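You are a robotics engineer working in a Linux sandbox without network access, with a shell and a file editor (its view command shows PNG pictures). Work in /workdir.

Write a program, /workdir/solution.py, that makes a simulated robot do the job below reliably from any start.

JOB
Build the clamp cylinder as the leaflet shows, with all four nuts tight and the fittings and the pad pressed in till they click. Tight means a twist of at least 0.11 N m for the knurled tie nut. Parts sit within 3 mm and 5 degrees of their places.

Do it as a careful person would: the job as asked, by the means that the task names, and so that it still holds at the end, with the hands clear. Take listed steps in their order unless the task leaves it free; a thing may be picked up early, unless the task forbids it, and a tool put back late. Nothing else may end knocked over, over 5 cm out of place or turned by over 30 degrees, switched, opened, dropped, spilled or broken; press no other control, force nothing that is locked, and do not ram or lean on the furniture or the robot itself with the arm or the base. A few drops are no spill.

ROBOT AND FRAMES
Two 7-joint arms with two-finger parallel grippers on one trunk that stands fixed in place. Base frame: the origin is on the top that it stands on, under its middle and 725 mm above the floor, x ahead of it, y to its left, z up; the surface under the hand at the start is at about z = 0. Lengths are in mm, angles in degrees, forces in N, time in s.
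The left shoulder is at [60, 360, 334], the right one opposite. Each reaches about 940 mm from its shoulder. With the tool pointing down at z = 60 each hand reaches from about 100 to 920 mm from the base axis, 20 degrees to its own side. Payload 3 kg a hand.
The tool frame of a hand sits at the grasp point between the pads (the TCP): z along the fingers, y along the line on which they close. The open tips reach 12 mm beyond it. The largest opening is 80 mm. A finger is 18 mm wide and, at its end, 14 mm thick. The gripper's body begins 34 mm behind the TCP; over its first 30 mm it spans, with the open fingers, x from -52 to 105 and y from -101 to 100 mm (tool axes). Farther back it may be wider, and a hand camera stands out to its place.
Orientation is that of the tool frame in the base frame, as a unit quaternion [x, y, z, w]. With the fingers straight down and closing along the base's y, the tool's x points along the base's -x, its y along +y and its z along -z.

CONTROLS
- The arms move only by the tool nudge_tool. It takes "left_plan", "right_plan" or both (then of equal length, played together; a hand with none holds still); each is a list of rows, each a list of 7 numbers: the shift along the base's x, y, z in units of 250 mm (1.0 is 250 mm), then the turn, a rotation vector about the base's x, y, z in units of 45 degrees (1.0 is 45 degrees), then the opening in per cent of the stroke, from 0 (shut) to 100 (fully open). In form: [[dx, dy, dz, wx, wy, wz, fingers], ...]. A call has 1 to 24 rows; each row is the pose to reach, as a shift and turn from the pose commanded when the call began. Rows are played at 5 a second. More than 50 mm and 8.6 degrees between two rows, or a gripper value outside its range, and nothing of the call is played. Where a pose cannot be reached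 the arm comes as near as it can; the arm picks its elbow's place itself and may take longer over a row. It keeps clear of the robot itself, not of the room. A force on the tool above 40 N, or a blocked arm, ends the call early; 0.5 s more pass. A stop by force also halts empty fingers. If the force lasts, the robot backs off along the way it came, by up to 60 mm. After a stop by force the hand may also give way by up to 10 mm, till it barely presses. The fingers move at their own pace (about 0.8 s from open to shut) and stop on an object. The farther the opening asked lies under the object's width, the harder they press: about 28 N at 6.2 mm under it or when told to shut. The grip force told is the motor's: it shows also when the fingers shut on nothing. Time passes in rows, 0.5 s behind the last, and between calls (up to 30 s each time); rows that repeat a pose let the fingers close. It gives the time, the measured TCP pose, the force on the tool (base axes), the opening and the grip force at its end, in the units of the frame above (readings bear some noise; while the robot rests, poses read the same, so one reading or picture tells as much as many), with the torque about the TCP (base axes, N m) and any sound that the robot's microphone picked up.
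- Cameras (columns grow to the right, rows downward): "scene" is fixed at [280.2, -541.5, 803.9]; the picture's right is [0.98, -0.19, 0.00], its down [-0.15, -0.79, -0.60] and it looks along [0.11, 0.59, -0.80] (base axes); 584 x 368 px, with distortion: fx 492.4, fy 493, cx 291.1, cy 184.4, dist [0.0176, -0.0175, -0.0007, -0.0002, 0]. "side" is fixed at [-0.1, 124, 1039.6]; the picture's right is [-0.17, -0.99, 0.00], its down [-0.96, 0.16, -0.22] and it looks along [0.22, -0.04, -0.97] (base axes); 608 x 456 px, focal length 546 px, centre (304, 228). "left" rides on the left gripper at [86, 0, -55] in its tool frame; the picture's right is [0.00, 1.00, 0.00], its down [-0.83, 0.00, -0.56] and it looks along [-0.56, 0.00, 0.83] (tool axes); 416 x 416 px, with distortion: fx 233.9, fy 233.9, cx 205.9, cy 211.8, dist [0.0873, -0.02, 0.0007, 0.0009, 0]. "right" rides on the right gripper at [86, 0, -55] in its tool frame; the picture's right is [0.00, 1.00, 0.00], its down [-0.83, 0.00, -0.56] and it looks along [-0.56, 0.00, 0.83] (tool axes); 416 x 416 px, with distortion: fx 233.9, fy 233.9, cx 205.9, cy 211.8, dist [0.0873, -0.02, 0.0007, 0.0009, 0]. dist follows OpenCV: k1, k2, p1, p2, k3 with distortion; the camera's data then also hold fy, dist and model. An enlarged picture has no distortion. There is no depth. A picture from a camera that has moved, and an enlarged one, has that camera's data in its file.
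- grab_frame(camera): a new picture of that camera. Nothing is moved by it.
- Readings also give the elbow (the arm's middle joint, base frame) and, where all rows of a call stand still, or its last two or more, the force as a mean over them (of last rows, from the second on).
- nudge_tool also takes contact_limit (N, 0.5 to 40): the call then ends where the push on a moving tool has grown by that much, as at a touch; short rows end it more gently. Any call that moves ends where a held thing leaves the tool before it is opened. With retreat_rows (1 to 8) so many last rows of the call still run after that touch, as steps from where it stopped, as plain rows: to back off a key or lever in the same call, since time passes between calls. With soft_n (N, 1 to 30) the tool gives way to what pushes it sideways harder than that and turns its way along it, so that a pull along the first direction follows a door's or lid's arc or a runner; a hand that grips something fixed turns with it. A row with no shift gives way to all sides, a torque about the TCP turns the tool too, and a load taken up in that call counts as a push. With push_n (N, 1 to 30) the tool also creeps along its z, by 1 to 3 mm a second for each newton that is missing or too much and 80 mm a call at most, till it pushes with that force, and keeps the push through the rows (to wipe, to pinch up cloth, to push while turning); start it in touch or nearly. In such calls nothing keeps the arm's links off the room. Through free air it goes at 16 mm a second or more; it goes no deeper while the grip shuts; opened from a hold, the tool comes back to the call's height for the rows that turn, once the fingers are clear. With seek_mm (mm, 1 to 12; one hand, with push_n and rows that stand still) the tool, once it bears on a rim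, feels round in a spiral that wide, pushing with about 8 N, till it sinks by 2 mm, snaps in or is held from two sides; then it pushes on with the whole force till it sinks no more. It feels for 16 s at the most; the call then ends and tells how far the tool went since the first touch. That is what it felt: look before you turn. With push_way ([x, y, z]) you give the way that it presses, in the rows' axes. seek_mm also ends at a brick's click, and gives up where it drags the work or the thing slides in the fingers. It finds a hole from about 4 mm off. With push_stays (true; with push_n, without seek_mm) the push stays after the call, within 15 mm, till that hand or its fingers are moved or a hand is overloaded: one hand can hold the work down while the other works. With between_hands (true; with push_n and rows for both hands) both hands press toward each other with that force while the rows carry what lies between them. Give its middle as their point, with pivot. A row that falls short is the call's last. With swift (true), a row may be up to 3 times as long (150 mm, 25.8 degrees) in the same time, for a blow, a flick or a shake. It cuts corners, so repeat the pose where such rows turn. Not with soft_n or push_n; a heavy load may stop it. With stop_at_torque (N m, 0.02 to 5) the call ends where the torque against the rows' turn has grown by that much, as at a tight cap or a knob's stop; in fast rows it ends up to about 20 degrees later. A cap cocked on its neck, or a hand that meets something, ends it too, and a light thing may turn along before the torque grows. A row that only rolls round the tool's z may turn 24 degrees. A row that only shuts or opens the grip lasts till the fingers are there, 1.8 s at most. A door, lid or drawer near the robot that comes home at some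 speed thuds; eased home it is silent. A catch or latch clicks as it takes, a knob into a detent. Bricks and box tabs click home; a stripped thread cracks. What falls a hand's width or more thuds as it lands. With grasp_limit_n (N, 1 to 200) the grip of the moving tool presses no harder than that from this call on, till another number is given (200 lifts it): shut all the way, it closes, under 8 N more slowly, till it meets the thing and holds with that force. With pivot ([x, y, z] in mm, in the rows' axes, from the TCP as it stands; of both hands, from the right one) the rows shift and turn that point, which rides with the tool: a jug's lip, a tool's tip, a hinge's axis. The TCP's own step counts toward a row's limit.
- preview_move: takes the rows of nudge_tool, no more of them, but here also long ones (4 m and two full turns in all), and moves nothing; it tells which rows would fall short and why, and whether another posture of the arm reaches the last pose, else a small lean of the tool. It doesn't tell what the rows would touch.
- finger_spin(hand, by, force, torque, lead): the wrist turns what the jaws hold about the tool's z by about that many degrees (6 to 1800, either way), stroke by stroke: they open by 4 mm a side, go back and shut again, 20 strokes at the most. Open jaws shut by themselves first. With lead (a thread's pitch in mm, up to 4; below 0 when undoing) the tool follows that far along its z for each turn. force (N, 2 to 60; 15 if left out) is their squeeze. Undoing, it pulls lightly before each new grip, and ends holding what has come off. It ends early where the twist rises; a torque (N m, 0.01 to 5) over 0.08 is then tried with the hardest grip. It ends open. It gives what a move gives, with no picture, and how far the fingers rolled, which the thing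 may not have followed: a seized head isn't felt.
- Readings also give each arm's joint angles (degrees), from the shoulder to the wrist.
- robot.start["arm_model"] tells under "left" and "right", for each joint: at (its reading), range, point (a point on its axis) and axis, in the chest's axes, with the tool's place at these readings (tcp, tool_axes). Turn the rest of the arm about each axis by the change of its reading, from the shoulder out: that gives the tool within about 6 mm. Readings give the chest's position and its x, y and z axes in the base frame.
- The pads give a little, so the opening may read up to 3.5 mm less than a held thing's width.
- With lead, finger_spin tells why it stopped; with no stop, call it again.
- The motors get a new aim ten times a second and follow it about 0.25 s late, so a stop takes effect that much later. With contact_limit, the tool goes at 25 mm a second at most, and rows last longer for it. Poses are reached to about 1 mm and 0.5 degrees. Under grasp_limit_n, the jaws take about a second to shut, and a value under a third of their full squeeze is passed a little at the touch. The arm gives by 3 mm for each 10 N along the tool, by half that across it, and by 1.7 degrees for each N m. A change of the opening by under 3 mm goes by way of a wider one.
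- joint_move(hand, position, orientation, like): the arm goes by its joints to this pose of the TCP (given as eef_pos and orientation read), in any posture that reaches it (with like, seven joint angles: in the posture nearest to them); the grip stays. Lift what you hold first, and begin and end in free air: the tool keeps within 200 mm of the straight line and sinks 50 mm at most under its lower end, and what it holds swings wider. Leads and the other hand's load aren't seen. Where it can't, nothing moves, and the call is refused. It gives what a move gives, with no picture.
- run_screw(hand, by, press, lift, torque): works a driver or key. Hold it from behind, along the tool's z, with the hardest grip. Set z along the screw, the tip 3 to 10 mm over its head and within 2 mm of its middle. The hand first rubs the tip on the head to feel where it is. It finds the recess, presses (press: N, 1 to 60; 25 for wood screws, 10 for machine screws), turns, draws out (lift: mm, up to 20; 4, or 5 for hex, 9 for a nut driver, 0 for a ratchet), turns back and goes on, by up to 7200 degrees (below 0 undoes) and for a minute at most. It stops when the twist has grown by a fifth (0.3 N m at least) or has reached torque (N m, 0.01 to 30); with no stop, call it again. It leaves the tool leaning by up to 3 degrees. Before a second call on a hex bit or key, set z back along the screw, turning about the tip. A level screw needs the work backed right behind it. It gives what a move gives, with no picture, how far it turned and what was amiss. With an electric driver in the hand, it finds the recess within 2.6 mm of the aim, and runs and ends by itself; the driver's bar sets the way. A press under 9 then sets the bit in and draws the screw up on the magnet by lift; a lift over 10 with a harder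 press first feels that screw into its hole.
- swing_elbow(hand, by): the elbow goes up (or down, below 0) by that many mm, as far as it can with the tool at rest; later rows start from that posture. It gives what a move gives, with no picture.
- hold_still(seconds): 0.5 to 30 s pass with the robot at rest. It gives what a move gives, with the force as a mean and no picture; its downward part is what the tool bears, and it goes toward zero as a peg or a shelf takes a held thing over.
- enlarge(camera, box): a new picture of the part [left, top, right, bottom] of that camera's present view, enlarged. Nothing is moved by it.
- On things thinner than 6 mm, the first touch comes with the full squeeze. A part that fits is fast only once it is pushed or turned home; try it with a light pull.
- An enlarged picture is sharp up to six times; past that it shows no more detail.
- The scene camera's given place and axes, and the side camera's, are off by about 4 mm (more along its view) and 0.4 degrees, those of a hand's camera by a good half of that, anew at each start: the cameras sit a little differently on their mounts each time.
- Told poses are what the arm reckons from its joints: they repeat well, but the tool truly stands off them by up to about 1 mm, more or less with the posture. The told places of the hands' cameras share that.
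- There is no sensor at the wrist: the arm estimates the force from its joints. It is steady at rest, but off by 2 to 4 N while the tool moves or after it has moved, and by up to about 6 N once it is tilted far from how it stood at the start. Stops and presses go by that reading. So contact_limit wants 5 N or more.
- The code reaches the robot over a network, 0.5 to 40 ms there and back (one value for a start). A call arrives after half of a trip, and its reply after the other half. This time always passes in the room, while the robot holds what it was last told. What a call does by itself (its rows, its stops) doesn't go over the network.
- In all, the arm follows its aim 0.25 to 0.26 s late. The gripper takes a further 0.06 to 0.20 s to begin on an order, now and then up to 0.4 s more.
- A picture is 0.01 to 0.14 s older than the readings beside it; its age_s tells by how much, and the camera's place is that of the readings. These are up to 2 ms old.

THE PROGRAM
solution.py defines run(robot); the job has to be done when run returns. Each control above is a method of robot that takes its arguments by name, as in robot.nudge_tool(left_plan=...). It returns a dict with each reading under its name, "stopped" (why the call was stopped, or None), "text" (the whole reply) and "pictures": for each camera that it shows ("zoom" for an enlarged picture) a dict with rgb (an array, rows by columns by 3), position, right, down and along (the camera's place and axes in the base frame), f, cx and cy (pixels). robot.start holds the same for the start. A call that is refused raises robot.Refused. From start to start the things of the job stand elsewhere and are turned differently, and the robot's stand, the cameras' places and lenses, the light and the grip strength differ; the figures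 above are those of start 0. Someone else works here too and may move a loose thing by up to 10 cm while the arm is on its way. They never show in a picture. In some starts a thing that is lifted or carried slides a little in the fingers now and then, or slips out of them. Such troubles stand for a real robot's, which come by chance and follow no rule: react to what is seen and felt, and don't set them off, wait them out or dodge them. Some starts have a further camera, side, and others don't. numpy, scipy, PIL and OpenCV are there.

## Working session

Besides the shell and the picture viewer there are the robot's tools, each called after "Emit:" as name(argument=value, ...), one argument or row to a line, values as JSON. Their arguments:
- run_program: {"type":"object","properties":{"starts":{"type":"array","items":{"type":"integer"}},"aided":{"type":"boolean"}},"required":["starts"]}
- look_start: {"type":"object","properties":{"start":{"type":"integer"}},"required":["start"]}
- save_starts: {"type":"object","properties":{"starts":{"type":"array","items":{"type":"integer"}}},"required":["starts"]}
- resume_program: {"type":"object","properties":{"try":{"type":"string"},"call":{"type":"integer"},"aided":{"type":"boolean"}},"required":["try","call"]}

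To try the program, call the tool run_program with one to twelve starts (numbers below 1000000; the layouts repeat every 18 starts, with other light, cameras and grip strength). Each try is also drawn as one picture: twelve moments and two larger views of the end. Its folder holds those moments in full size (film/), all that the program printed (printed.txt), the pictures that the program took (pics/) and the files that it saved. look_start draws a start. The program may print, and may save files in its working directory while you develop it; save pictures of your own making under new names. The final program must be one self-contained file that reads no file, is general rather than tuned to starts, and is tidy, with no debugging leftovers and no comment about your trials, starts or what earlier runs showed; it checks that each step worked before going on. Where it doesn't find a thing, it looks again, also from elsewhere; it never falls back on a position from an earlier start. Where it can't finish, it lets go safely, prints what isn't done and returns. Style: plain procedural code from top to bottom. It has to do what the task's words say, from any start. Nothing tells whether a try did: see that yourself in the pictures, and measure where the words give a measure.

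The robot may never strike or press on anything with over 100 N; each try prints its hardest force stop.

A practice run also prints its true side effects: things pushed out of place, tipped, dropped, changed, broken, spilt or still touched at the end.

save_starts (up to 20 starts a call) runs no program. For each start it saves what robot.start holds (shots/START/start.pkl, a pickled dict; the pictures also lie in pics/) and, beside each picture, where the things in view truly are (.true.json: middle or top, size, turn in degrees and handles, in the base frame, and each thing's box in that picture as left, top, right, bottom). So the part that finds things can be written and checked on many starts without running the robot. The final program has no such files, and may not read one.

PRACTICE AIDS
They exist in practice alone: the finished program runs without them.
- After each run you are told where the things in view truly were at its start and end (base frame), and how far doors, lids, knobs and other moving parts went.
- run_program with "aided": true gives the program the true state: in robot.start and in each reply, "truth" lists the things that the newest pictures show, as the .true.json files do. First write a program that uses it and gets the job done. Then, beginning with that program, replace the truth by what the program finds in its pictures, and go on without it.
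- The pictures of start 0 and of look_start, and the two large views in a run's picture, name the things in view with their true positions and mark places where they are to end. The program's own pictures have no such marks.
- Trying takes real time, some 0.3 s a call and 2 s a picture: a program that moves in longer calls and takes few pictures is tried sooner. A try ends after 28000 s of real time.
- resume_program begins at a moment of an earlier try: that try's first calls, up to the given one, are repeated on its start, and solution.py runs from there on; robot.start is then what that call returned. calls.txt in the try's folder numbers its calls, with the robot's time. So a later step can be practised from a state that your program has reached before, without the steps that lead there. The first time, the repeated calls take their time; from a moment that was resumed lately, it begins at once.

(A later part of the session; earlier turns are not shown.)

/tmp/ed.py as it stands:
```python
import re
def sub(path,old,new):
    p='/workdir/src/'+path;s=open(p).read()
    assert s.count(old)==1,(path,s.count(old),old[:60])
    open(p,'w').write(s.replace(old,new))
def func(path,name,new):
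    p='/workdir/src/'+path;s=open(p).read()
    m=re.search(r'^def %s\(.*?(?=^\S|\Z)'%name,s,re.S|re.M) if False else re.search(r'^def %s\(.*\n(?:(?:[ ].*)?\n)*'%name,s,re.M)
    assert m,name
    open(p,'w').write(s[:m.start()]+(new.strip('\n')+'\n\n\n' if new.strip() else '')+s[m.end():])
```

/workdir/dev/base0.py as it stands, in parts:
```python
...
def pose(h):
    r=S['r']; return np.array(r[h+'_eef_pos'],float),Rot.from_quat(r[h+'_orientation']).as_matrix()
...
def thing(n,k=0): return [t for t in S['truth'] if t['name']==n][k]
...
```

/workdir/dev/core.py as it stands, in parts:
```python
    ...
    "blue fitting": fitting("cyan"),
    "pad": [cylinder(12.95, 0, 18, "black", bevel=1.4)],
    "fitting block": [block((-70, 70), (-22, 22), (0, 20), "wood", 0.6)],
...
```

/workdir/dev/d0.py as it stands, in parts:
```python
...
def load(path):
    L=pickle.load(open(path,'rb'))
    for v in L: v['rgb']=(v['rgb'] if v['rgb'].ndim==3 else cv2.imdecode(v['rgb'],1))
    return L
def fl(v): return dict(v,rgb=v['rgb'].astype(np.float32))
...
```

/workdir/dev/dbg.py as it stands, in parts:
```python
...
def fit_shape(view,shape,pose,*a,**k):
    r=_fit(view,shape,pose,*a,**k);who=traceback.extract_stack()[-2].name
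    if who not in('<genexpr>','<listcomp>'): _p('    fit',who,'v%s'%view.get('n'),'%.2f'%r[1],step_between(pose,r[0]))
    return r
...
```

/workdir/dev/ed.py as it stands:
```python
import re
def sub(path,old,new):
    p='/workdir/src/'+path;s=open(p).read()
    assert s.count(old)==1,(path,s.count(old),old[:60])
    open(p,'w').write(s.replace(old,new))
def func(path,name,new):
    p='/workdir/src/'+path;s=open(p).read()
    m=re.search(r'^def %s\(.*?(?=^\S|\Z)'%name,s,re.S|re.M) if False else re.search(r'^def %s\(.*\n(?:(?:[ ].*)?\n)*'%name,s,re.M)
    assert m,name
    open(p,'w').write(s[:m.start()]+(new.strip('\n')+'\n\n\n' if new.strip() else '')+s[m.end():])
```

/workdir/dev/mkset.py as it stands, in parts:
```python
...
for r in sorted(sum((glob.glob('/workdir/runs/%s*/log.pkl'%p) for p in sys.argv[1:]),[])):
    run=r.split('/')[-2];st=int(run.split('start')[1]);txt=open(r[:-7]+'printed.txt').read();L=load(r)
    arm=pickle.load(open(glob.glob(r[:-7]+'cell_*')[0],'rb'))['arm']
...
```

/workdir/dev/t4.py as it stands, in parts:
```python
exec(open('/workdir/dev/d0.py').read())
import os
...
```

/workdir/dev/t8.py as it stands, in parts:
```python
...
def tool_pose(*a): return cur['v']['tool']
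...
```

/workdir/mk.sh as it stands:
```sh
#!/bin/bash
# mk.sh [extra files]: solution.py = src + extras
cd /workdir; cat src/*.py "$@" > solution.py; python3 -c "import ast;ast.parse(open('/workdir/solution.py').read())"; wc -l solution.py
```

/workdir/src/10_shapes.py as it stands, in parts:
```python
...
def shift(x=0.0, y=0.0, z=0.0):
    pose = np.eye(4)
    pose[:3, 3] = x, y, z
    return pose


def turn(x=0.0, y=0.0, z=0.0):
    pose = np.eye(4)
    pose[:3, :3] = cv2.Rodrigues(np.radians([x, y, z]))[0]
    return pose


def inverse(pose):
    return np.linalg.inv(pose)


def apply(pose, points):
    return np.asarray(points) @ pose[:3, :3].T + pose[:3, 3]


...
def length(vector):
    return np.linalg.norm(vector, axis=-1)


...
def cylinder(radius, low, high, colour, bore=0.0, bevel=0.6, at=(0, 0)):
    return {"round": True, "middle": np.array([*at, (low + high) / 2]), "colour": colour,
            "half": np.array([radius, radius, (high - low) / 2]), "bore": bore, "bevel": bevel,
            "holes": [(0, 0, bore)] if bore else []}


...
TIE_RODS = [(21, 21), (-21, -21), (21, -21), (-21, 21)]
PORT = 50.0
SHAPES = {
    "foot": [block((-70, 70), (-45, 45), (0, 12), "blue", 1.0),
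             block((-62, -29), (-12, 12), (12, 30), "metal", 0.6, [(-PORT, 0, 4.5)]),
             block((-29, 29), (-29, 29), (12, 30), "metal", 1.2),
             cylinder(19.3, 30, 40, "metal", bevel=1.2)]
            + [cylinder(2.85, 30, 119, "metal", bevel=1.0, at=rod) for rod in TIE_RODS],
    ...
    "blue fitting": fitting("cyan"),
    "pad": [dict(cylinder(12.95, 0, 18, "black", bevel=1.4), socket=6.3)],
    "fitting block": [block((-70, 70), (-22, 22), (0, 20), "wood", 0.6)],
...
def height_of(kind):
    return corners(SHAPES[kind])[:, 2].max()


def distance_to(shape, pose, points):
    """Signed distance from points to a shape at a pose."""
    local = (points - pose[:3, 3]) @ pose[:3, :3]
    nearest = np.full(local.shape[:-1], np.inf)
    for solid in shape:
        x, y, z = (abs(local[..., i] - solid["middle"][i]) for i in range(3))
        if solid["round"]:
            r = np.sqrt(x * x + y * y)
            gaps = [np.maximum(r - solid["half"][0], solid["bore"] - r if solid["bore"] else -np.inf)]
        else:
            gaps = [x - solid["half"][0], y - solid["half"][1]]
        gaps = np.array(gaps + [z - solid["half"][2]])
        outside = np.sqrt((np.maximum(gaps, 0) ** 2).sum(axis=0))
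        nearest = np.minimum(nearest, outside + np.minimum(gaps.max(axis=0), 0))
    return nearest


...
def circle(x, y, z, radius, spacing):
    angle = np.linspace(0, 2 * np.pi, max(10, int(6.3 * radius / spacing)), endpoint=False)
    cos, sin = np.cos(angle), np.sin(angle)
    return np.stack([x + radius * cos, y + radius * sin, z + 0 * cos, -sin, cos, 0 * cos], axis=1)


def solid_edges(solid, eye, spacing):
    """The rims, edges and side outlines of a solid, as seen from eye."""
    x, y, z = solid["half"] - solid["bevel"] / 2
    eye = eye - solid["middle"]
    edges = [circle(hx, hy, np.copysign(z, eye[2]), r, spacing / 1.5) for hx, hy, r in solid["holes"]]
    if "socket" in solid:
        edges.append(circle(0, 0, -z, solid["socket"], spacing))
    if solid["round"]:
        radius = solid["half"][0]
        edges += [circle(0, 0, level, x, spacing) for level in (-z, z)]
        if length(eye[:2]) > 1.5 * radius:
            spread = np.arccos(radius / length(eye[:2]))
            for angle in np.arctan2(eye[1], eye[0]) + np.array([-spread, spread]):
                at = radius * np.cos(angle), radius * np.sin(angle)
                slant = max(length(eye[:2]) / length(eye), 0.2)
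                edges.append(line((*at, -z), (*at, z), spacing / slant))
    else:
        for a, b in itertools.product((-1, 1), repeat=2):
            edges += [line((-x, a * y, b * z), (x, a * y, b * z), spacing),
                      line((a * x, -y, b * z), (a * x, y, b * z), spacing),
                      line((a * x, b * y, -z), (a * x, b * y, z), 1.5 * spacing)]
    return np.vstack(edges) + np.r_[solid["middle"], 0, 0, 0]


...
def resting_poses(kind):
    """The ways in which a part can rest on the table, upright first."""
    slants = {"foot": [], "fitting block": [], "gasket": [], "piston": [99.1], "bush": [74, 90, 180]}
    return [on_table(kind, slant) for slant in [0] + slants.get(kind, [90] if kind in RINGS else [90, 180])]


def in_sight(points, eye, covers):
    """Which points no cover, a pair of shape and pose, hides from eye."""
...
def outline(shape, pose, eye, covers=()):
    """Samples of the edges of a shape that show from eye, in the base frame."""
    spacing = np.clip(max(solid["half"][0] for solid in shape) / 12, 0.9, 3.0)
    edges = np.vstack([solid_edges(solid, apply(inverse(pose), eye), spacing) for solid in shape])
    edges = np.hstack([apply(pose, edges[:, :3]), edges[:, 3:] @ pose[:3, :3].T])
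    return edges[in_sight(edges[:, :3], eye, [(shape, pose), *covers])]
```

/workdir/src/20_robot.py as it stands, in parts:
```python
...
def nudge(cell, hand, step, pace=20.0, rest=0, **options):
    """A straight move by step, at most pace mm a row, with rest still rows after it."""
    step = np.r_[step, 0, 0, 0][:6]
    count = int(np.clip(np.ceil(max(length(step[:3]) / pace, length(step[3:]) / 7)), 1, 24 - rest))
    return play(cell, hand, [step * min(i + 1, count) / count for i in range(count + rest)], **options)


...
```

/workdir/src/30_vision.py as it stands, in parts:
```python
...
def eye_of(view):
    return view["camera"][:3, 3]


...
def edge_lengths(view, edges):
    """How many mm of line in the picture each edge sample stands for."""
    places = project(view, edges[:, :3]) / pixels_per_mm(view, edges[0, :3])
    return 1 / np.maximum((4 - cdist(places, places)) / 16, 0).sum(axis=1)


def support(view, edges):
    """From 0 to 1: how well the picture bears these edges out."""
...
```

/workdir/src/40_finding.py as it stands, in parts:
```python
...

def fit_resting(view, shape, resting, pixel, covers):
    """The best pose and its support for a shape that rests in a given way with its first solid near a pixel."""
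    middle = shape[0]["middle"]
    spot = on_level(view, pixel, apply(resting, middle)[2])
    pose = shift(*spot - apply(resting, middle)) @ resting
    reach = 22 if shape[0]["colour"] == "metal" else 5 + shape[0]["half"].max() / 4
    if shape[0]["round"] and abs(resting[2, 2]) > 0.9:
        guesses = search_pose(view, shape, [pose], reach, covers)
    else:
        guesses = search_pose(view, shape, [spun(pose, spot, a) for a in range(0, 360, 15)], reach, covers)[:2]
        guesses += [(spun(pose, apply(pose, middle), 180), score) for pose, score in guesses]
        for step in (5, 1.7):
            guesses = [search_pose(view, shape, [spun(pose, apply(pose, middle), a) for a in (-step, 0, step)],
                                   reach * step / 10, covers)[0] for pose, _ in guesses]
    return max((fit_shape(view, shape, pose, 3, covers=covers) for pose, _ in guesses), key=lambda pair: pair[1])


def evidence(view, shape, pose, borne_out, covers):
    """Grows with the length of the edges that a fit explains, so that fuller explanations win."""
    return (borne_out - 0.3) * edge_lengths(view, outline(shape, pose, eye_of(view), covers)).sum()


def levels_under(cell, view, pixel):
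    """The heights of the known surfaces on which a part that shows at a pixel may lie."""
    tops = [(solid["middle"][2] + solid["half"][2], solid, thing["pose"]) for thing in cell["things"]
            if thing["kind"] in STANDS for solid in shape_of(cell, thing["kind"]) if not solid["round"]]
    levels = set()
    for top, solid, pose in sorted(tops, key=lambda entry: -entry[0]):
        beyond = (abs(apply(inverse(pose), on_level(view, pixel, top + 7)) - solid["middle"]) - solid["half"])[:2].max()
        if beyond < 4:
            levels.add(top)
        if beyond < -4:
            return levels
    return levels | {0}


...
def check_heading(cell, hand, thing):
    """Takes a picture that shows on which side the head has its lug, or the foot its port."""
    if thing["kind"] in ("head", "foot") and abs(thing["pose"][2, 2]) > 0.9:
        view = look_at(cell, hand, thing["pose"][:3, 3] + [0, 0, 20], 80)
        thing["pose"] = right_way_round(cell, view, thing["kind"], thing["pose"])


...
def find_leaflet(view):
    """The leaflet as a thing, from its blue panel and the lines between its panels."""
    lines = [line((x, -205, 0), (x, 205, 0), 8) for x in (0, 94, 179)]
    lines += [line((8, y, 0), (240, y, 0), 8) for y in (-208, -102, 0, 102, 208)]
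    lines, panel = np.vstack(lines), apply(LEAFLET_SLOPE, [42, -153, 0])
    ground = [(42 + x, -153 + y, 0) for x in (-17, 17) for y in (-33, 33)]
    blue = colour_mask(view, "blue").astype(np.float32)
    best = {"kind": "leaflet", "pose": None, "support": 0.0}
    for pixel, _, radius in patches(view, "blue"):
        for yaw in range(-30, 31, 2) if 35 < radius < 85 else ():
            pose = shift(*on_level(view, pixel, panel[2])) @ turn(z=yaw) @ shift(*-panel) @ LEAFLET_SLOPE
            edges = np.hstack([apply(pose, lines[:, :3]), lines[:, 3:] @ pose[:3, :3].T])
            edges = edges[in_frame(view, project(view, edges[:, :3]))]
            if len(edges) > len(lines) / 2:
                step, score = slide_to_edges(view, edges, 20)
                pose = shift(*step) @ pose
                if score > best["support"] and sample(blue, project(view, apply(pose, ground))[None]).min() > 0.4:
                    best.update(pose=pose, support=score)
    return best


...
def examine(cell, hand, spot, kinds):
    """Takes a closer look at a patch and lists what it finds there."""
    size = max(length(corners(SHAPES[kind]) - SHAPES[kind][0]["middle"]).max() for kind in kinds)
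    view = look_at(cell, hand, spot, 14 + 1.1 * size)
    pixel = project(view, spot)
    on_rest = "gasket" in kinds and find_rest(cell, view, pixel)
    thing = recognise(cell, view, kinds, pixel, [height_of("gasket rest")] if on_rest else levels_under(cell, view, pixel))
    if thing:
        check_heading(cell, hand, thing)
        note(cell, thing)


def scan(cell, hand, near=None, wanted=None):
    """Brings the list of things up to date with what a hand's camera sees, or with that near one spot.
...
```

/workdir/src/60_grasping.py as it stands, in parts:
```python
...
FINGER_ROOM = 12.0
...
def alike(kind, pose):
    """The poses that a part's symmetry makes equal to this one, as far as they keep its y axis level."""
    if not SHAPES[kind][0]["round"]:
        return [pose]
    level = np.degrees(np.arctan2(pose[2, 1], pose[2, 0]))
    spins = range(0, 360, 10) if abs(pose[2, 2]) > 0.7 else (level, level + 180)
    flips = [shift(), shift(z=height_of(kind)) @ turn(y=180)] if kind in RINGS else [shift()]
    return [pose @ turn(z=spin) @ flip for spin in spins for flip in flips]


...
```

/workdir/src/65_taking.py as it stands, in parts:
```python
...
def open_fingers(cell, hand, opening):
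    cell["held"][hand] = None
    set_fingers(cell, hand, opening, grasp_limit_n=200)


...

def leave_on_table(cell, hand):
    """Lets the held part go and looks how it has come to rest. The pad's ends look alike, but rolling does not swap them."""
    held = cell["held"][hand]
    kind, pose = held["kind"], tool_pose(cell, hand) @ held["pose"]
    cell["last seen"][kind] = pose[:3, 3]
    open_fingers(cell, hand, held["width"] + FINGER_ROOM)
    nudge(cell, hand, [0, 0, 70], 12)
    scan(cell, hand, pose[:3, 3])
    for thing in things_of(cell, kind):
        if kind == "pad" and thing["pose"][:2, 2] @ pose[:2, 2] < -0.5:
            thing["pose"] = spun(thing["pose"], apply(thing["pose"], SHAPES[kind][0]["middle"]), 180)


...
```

View /tmp/m.png

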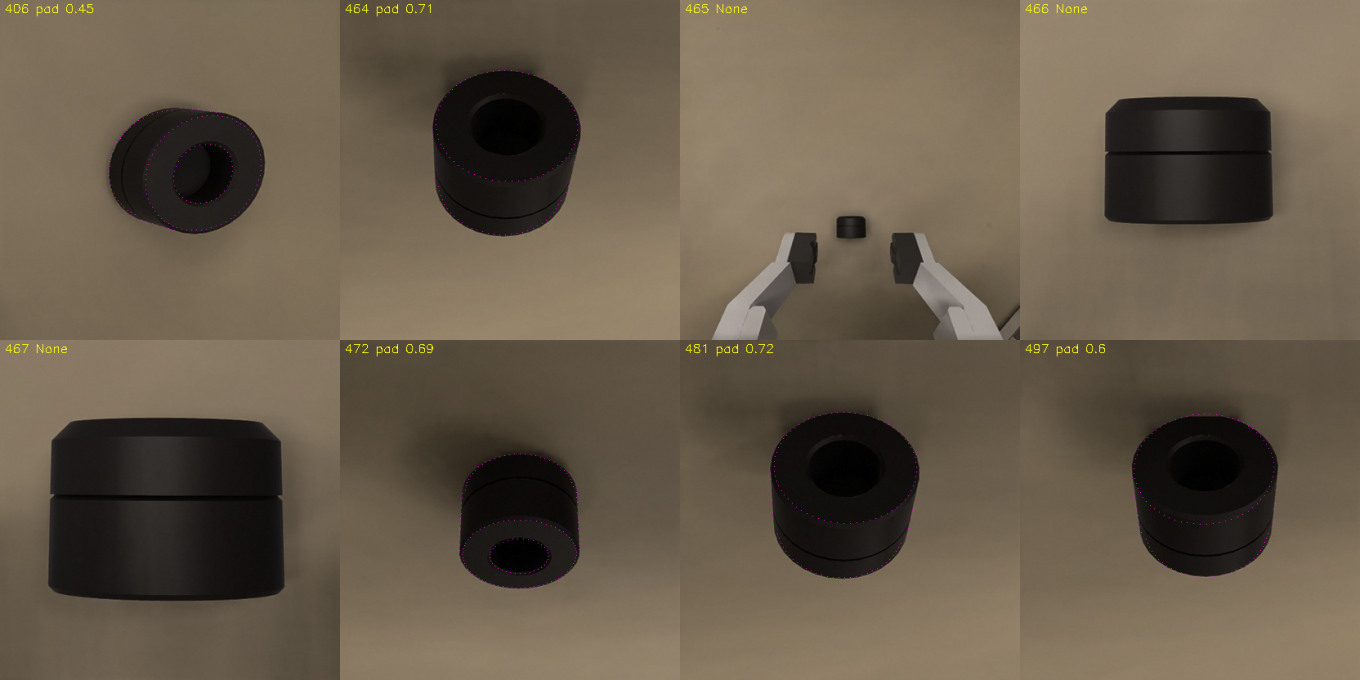

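```bash
cd /workdir && cat > /tmp/e.py <<'EOF'
exec(open('/workdir/dev/ed.py').read())
func('40_finding.py','evidence','')
sub('40_finding.py','''def fit_resting(view''','''def evidence(view, shape, pose, borne_out, covers):
    """Grows with the length of the edges that a fit explains, so that fuller explanations win."""
    edges = outline(shape, pose, eye_of(view), covers)
    return (borne_out - 0.3) * edge_lengths(view, edges).sum() if len(edges) else -np.inf


def fit_resting(view''')
sub('40_finding.py','''    return max((fit_shape(view, shape, pose, 3, covers=covers) for pose, _ in guesses), key=lambda pair: pair[1])''',
'''    return max((fit_shape(view, shape, pose, 3, covers=covers) for pose, _ in guesses),
               key=lambda fit: evidence(view, shape, *fit, covers))''')
EOF
python3 /tmp/e.py; cat > /tmp/q.py <<'EOF'
exec(open('/workdir/dev/d0.py').read())
import re
for r in sorted(glob.glob('runs/03[04]*/log.pkl')):
    txt=open(r.replace('log.pkl','printed.txt')).read();M=re.findall(r"recognise v(\d+) .*-> \('pad', ([\d.]+), '\[([^\]]+)\] h(-?\d+) l(\d+)",txt)
    L=pickle.load(open(r,'rb'))
    for n,s,p,h,l in M[:9]:
        v=L[int(n)];v['rgb']=cv2.imdecode(v['rgb'],1);v=fl(v);sh=SHAPES['pad']
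        P=shift(*map(float,p.split()))@turn(z=float(h))@turn(y=float(l));P=fit_shape(v,sh,P,0)[0];F=P@shift(z=18)@turn(y=180)
        o=[]
        for Q in (P,F):
            e=circle(0,0,.7,6.3,1);e=np.hstack([apply(Q,e[:,:3]),e[:,3:]@Q[:3,:3].T]);e=e[in_sight(e[:,:3],eye_of(v),[(sh,Q)])]
            o.append(round(support(v,e),2))
        print(r[5:17],n,s,l,'socket support as found/flipped',o)
EOF
python3 /tmp/q.py
```

```text
030_start24/ 30 0.65 0 socket support as found/flipped [0.0, 0.01]
030_start24/ 35 0.5 90 socket support as found/flipped [0.67, 0.0]
030_start24/ 181 0.59 0 socket support as found/flipped [0.0, 0.01]
030_start24/ 247 0.58 0 socket support as found/flipped [0.0, 0.01]
030_start24/ 288 0.66 0 socket support as found/flipped [0.0, 0.0]
030_start24/ 290 0.48 0 socket support as found/flipped [0.0, 0.6]
030_start24/ 299 0.59 90 socket support as found/flipped [0.0, 0.0]
030_start24/ 300 0.57 180 socket support as found/flipped [0.6, 0.0]
030_start24/ 310 0.48 0 socket support as found/flipped [0.0, 0.02]
030_start34/ 19 0.69 0 socket support as found/flipped [0.0, 0.0]
030_start35/ 20 0.61 0 socket support as found/flipped [0.0, 0.0]
030_start35/ 321 0.51 0 socket support as found/flipped [0.0, 0.0]
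030_start35/ 331 0.62 90 socket support as found/flipped [0.0, 0.0]
030_start58/ 17 0.71 0 socket support as found/flipped [0.0, 0.0]
030_start58/ 384 0.62 0 socket support as found/flipped [0.0, 0.0]
034_start103 17 0.59 0 socket support as found/flipped [0.0, 0.0]
034_start103 406 0.45 180 socket support as found/flipped [0.51, 0.0]
034_start103 464 0.71 90 socket support as found/flipped [0.0, 0.19]
034_start103 472 0.69 180 socket support as found/flipped [0.53, 0.0]
034_start103 481 0.72 90 socket support as found/flipped [0.0, 0.22]
034_start103 489 0.67 180 socket support as found/flipped [0.55, 0.0]
034_start103 497 0.6 90 socket support as found/flipped [0.0, 0.29]
034_start103 505 0.7 180 socket support as found/flipped [0.62, 0.0]
034_start103 513 0.72 90 socket support as found/flipped [0.0, 0.18]
034_start105 30 0.64 0 socket support as found/flipped [0.0, 0.0]
034_start105 508 0.52 0 socket support as found/flipped [0.0, 0.0]
034_start96/ 34 0.57 0 socket support as found/flipped [0.0, 0.0]
034_start96/ 324 0.57 0 socket support as found/flipped [0.0, 0.01]
034_start98/ 15 0.62 0 socket support as found/flipped [0.0, 0.01]
034_start98/ 237 0.64 0 socket support as found/flipped [0.0, 0.0]
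```

```bash
cd /workdir && cat > /tmp/e.py <<'EOF'
exec(open('/workdir/dev/ed.py').read())
func('40_finding.py','evidence','')
sub('40_finding.py','''def levels_under(''','''def evidence(view, shape, pose, borne_out, covers):
    """Grows with the length of the edges that a fit explains, so that fuller explanations win."""
    return (borne_out - 0.3) * edge_lengths(view, outline(shape, pose, eye_of(view), covers)).sum()


def pad_way_round(view, pose):
    """The pad's pose with its socket toward the camera if the picture shows a socket, else away from it."""
    toward, away = sorted((pose, pose @ end_for_end("pad")), key=lambda pose: length(eye_of(view) - pose[:3, 3]))
    return toward if support(view, placed(toward, circle(0, 0, 0.7, PAD_SOCKET, 1))) > 0.09 else away


def levels_under(''')
sub('40_finding.py','''    return max((fit_shape(view, shape, pose, 3, covers=covers) for pose, _ in guesses),
               key=lambda fit: evidence(view, shape, *fit, covers))''','''    return max((fit_shape(view, shape, pose, 3, covers=covers) for pose, _ in guesses), key=lambda pair: pair[1])''')
sub('40_finding.py','''    if thing:
        check_heading(cell, hand, thing)
''','''    if thing:
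        if thing["kind"] == "pad":
            thing["pose"] = pad_way_round(view, thing["pose"])
        check_heading(cell, hand, thing)
''')
sub('40_finding.py','''            edges = np.hstack([apply(pose, lines[:, :3]), lines[:, 3:] @ pose[:3, :3].T])
''','''            edges = placed(pose, lines)
''')
sub('10_shapes.py','''    edges = np.vstack([solid_edges(solid, apply(inverse(pose), eye), spacing) for solid in shape])
    edges = np.hstack([apply(pose, edges[:, :3]), edges[:, 3:] @ pose[:3, :3].T])
''','''    edges = placed(pose, np.vstack([solid_edges(solid, apply(inverse(pose), eye), spacing) for solid in shape]))
''')
sub('10_shapes.py','''def solid_edges(''','''def placed(pose, edges):
    return np.hstack([apply(pose, edges[:, :3]), edges[:, 3:] @ pose[:3, :3].T])


def solid_edges(''')
sub('10_shapes.py','''    if "socket" in solid:
        edges.append(circle(0, 0, -z, solid["socket"], spacing))
''','')
sub('10_shapes.py','''[dict(cylinder(12.95, 0, 18, "black", bevel=1.4), socket=6.3)]''','''[cylinder(12.95, 0, 18, "black", bevel=1.4)]''')
sub('10_shapes.py','''PORT = 50.0
''','''PORT = 50.0
PAD_SOCKET = 6.3
''')
sub('10_shapes.py','''"piston": [99.1], "bush": [74, 90, 180]}''','''"piston": [99.1], "bush": [74, 90, 180], "pad": [90]}''')
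sub('10_shapes.py','''def distance_to(''','''def end_for_end(kind):
    return shift(z=height_of(kind)) @ turn(y=180)


def distance_to(''')
sub('60_grasping.py','''[shift(), shift(z=height_of(kind)) @ turn(y=180)] if''','''[shift(), end_for_end(kind)] if''')
func('65_taking.py','leave_on_table','''
def leave_on_table(cell, hand):
    """Lets the held part go and looks how it has come to rest."""
    held = cell["held"][hand]
    spot = cell["last seen"][held["kind"]] = (tool_pose(cell, hand) @ held["pose"])[:3, 3]
    open_fingers(cell, hand, held["width"] + FINGER_ROOM)
    nudge(cell, hand, [0, 0, 70], 12)
    scan(cell, hand, spot)
''')
EOF
python3 /tmp/e.py; ./mk.sh; cat > /tmp/q.py <<'EOF'
exec(open('/workdir/dev/d0.py').read())
import re
for r in sorted(glob.glob('runs/03[0134]*/log.pkl')):
    txt=open(r.replace('log.pkl','printed.txt')).read();M=re.findall(r"recognise v(\d+) .*-> \('pad', ([\d.]+), '\[([^\]]+)\] h(-?\d+) l(\d+)",txt)
    L=pickle.load(open(r,'rb'));o=[]
    for n,s,p,h,l in M[:9]:
        v=L[int(n)];v['rgb']=cv2.imdecode(v['rgb'],1);v=fl(v);sh=SHAPES['pad']
        P=shift(*map(float,p.split()))@turn(z=float(h))@turn(y=float(l));P,s=fit_shape(v,sh,P,0);Q=pad_way_round(v,P)
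        tw=min((P,P@end_for_end('pad')),key=lambda pose: length(eye_of(v) - pose[:3, 3]))
        o.append('%s l%s %.2f sock %.2f%s'%(n,l,s,support(v,placed(tw,circle(0,0,.7,6.3,1))),'' if Q is P else ' FLIP'))
    print(r[5:17],'; '.join(o))
EOF
python3 /tmp/q.py
```

```text
1982 solution.py
030_start24/ 30 l0 0.65 sock 0.01; 35 l90 0.45 sock 0.67; 181 l0 0.60 sock 0.01; 247 l0 0.58 sock 0.01; 288 l0 0.65 sock 0.00; 290 l0 0.49 sock 0.60 FLIP; 299 l90 0.61 sock 0.00; 300 l180 0.57 sock 0.57; 310 l0 0.48 sock 0.02
030_start34/ 19 l0 0.68 sock 0.00
030_start35/ 20 l0 0.61 sock 0.00; 321 l0 0.48 sock 0.00; 331 l90 0.65 sock 0.83 FLIP
030_start58/ 17 l0 0.72 sock 0.00; 384 l0 0.60 sock 0.00
031_start74/ 18 l0 0.69 sock 0.00
031_start79/ 33 l0 0.70 sock 0.00
031_start86/ 23 l0 0.60 sock 0.00
031_start88/ 18 l0 0.73 sock 0.00
033_start72/ 17 l0 0.77 sock 0.00
033_start73/ 19 l0 0.61 sock 0.00
033_start75/ 20 l0 0.68 sock 0.00
033_start76/ 18 l0 0.70 sock 0.00; 230 l0 0.48 sock 0.00
033_start78/ 32 l0 0.63 sock 0.00
033_start82/ 19 l0 0.60 sock 0.00
033_start83/ 30 l0 0.61 sock 0.00
033_start89/ 22 l0 0.67 sock 0.00
034_start103 17 l0 0.58 sock 0.00; 406 l180 0.43 sock 0.53; 464 l90 0.71 sock 0.19 FLIP; 472 l180 0.73 sock 0.46; 481 l90 0.72 sock 0.22 FLIP; 489 l180 0.71 sock 0.47; 497 l90 0.60 sock 0.29 FLIP; 505 l180 0.73 sock 0.53; 513 l90 0.72 sock 0.18 FLIP
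034_start105 30 l0 0.64 sock 0.00; 508 l0 0.52 sock 0.00
034_start96/ 34 l0 0.57 sock 0.00; 324 l0 0.57 sock 0.01
034_start98/ 15 l0 0.62 sock 0.01; 237 l0 0.64 sock 0.00
```

```bash
cd /workdir && ./mk.sh && wc -l solution.py && python -c "import ast;ast.parse(open('solution.py').read())" && ls
```

```text
1982 solution.py
1982 solution.py
dev
dr.sh
ev.sh
lay.py
laydraw.py
lg.sh
mk.sh
mont.py
pics
runs
shots
solution.py
src
start0
```

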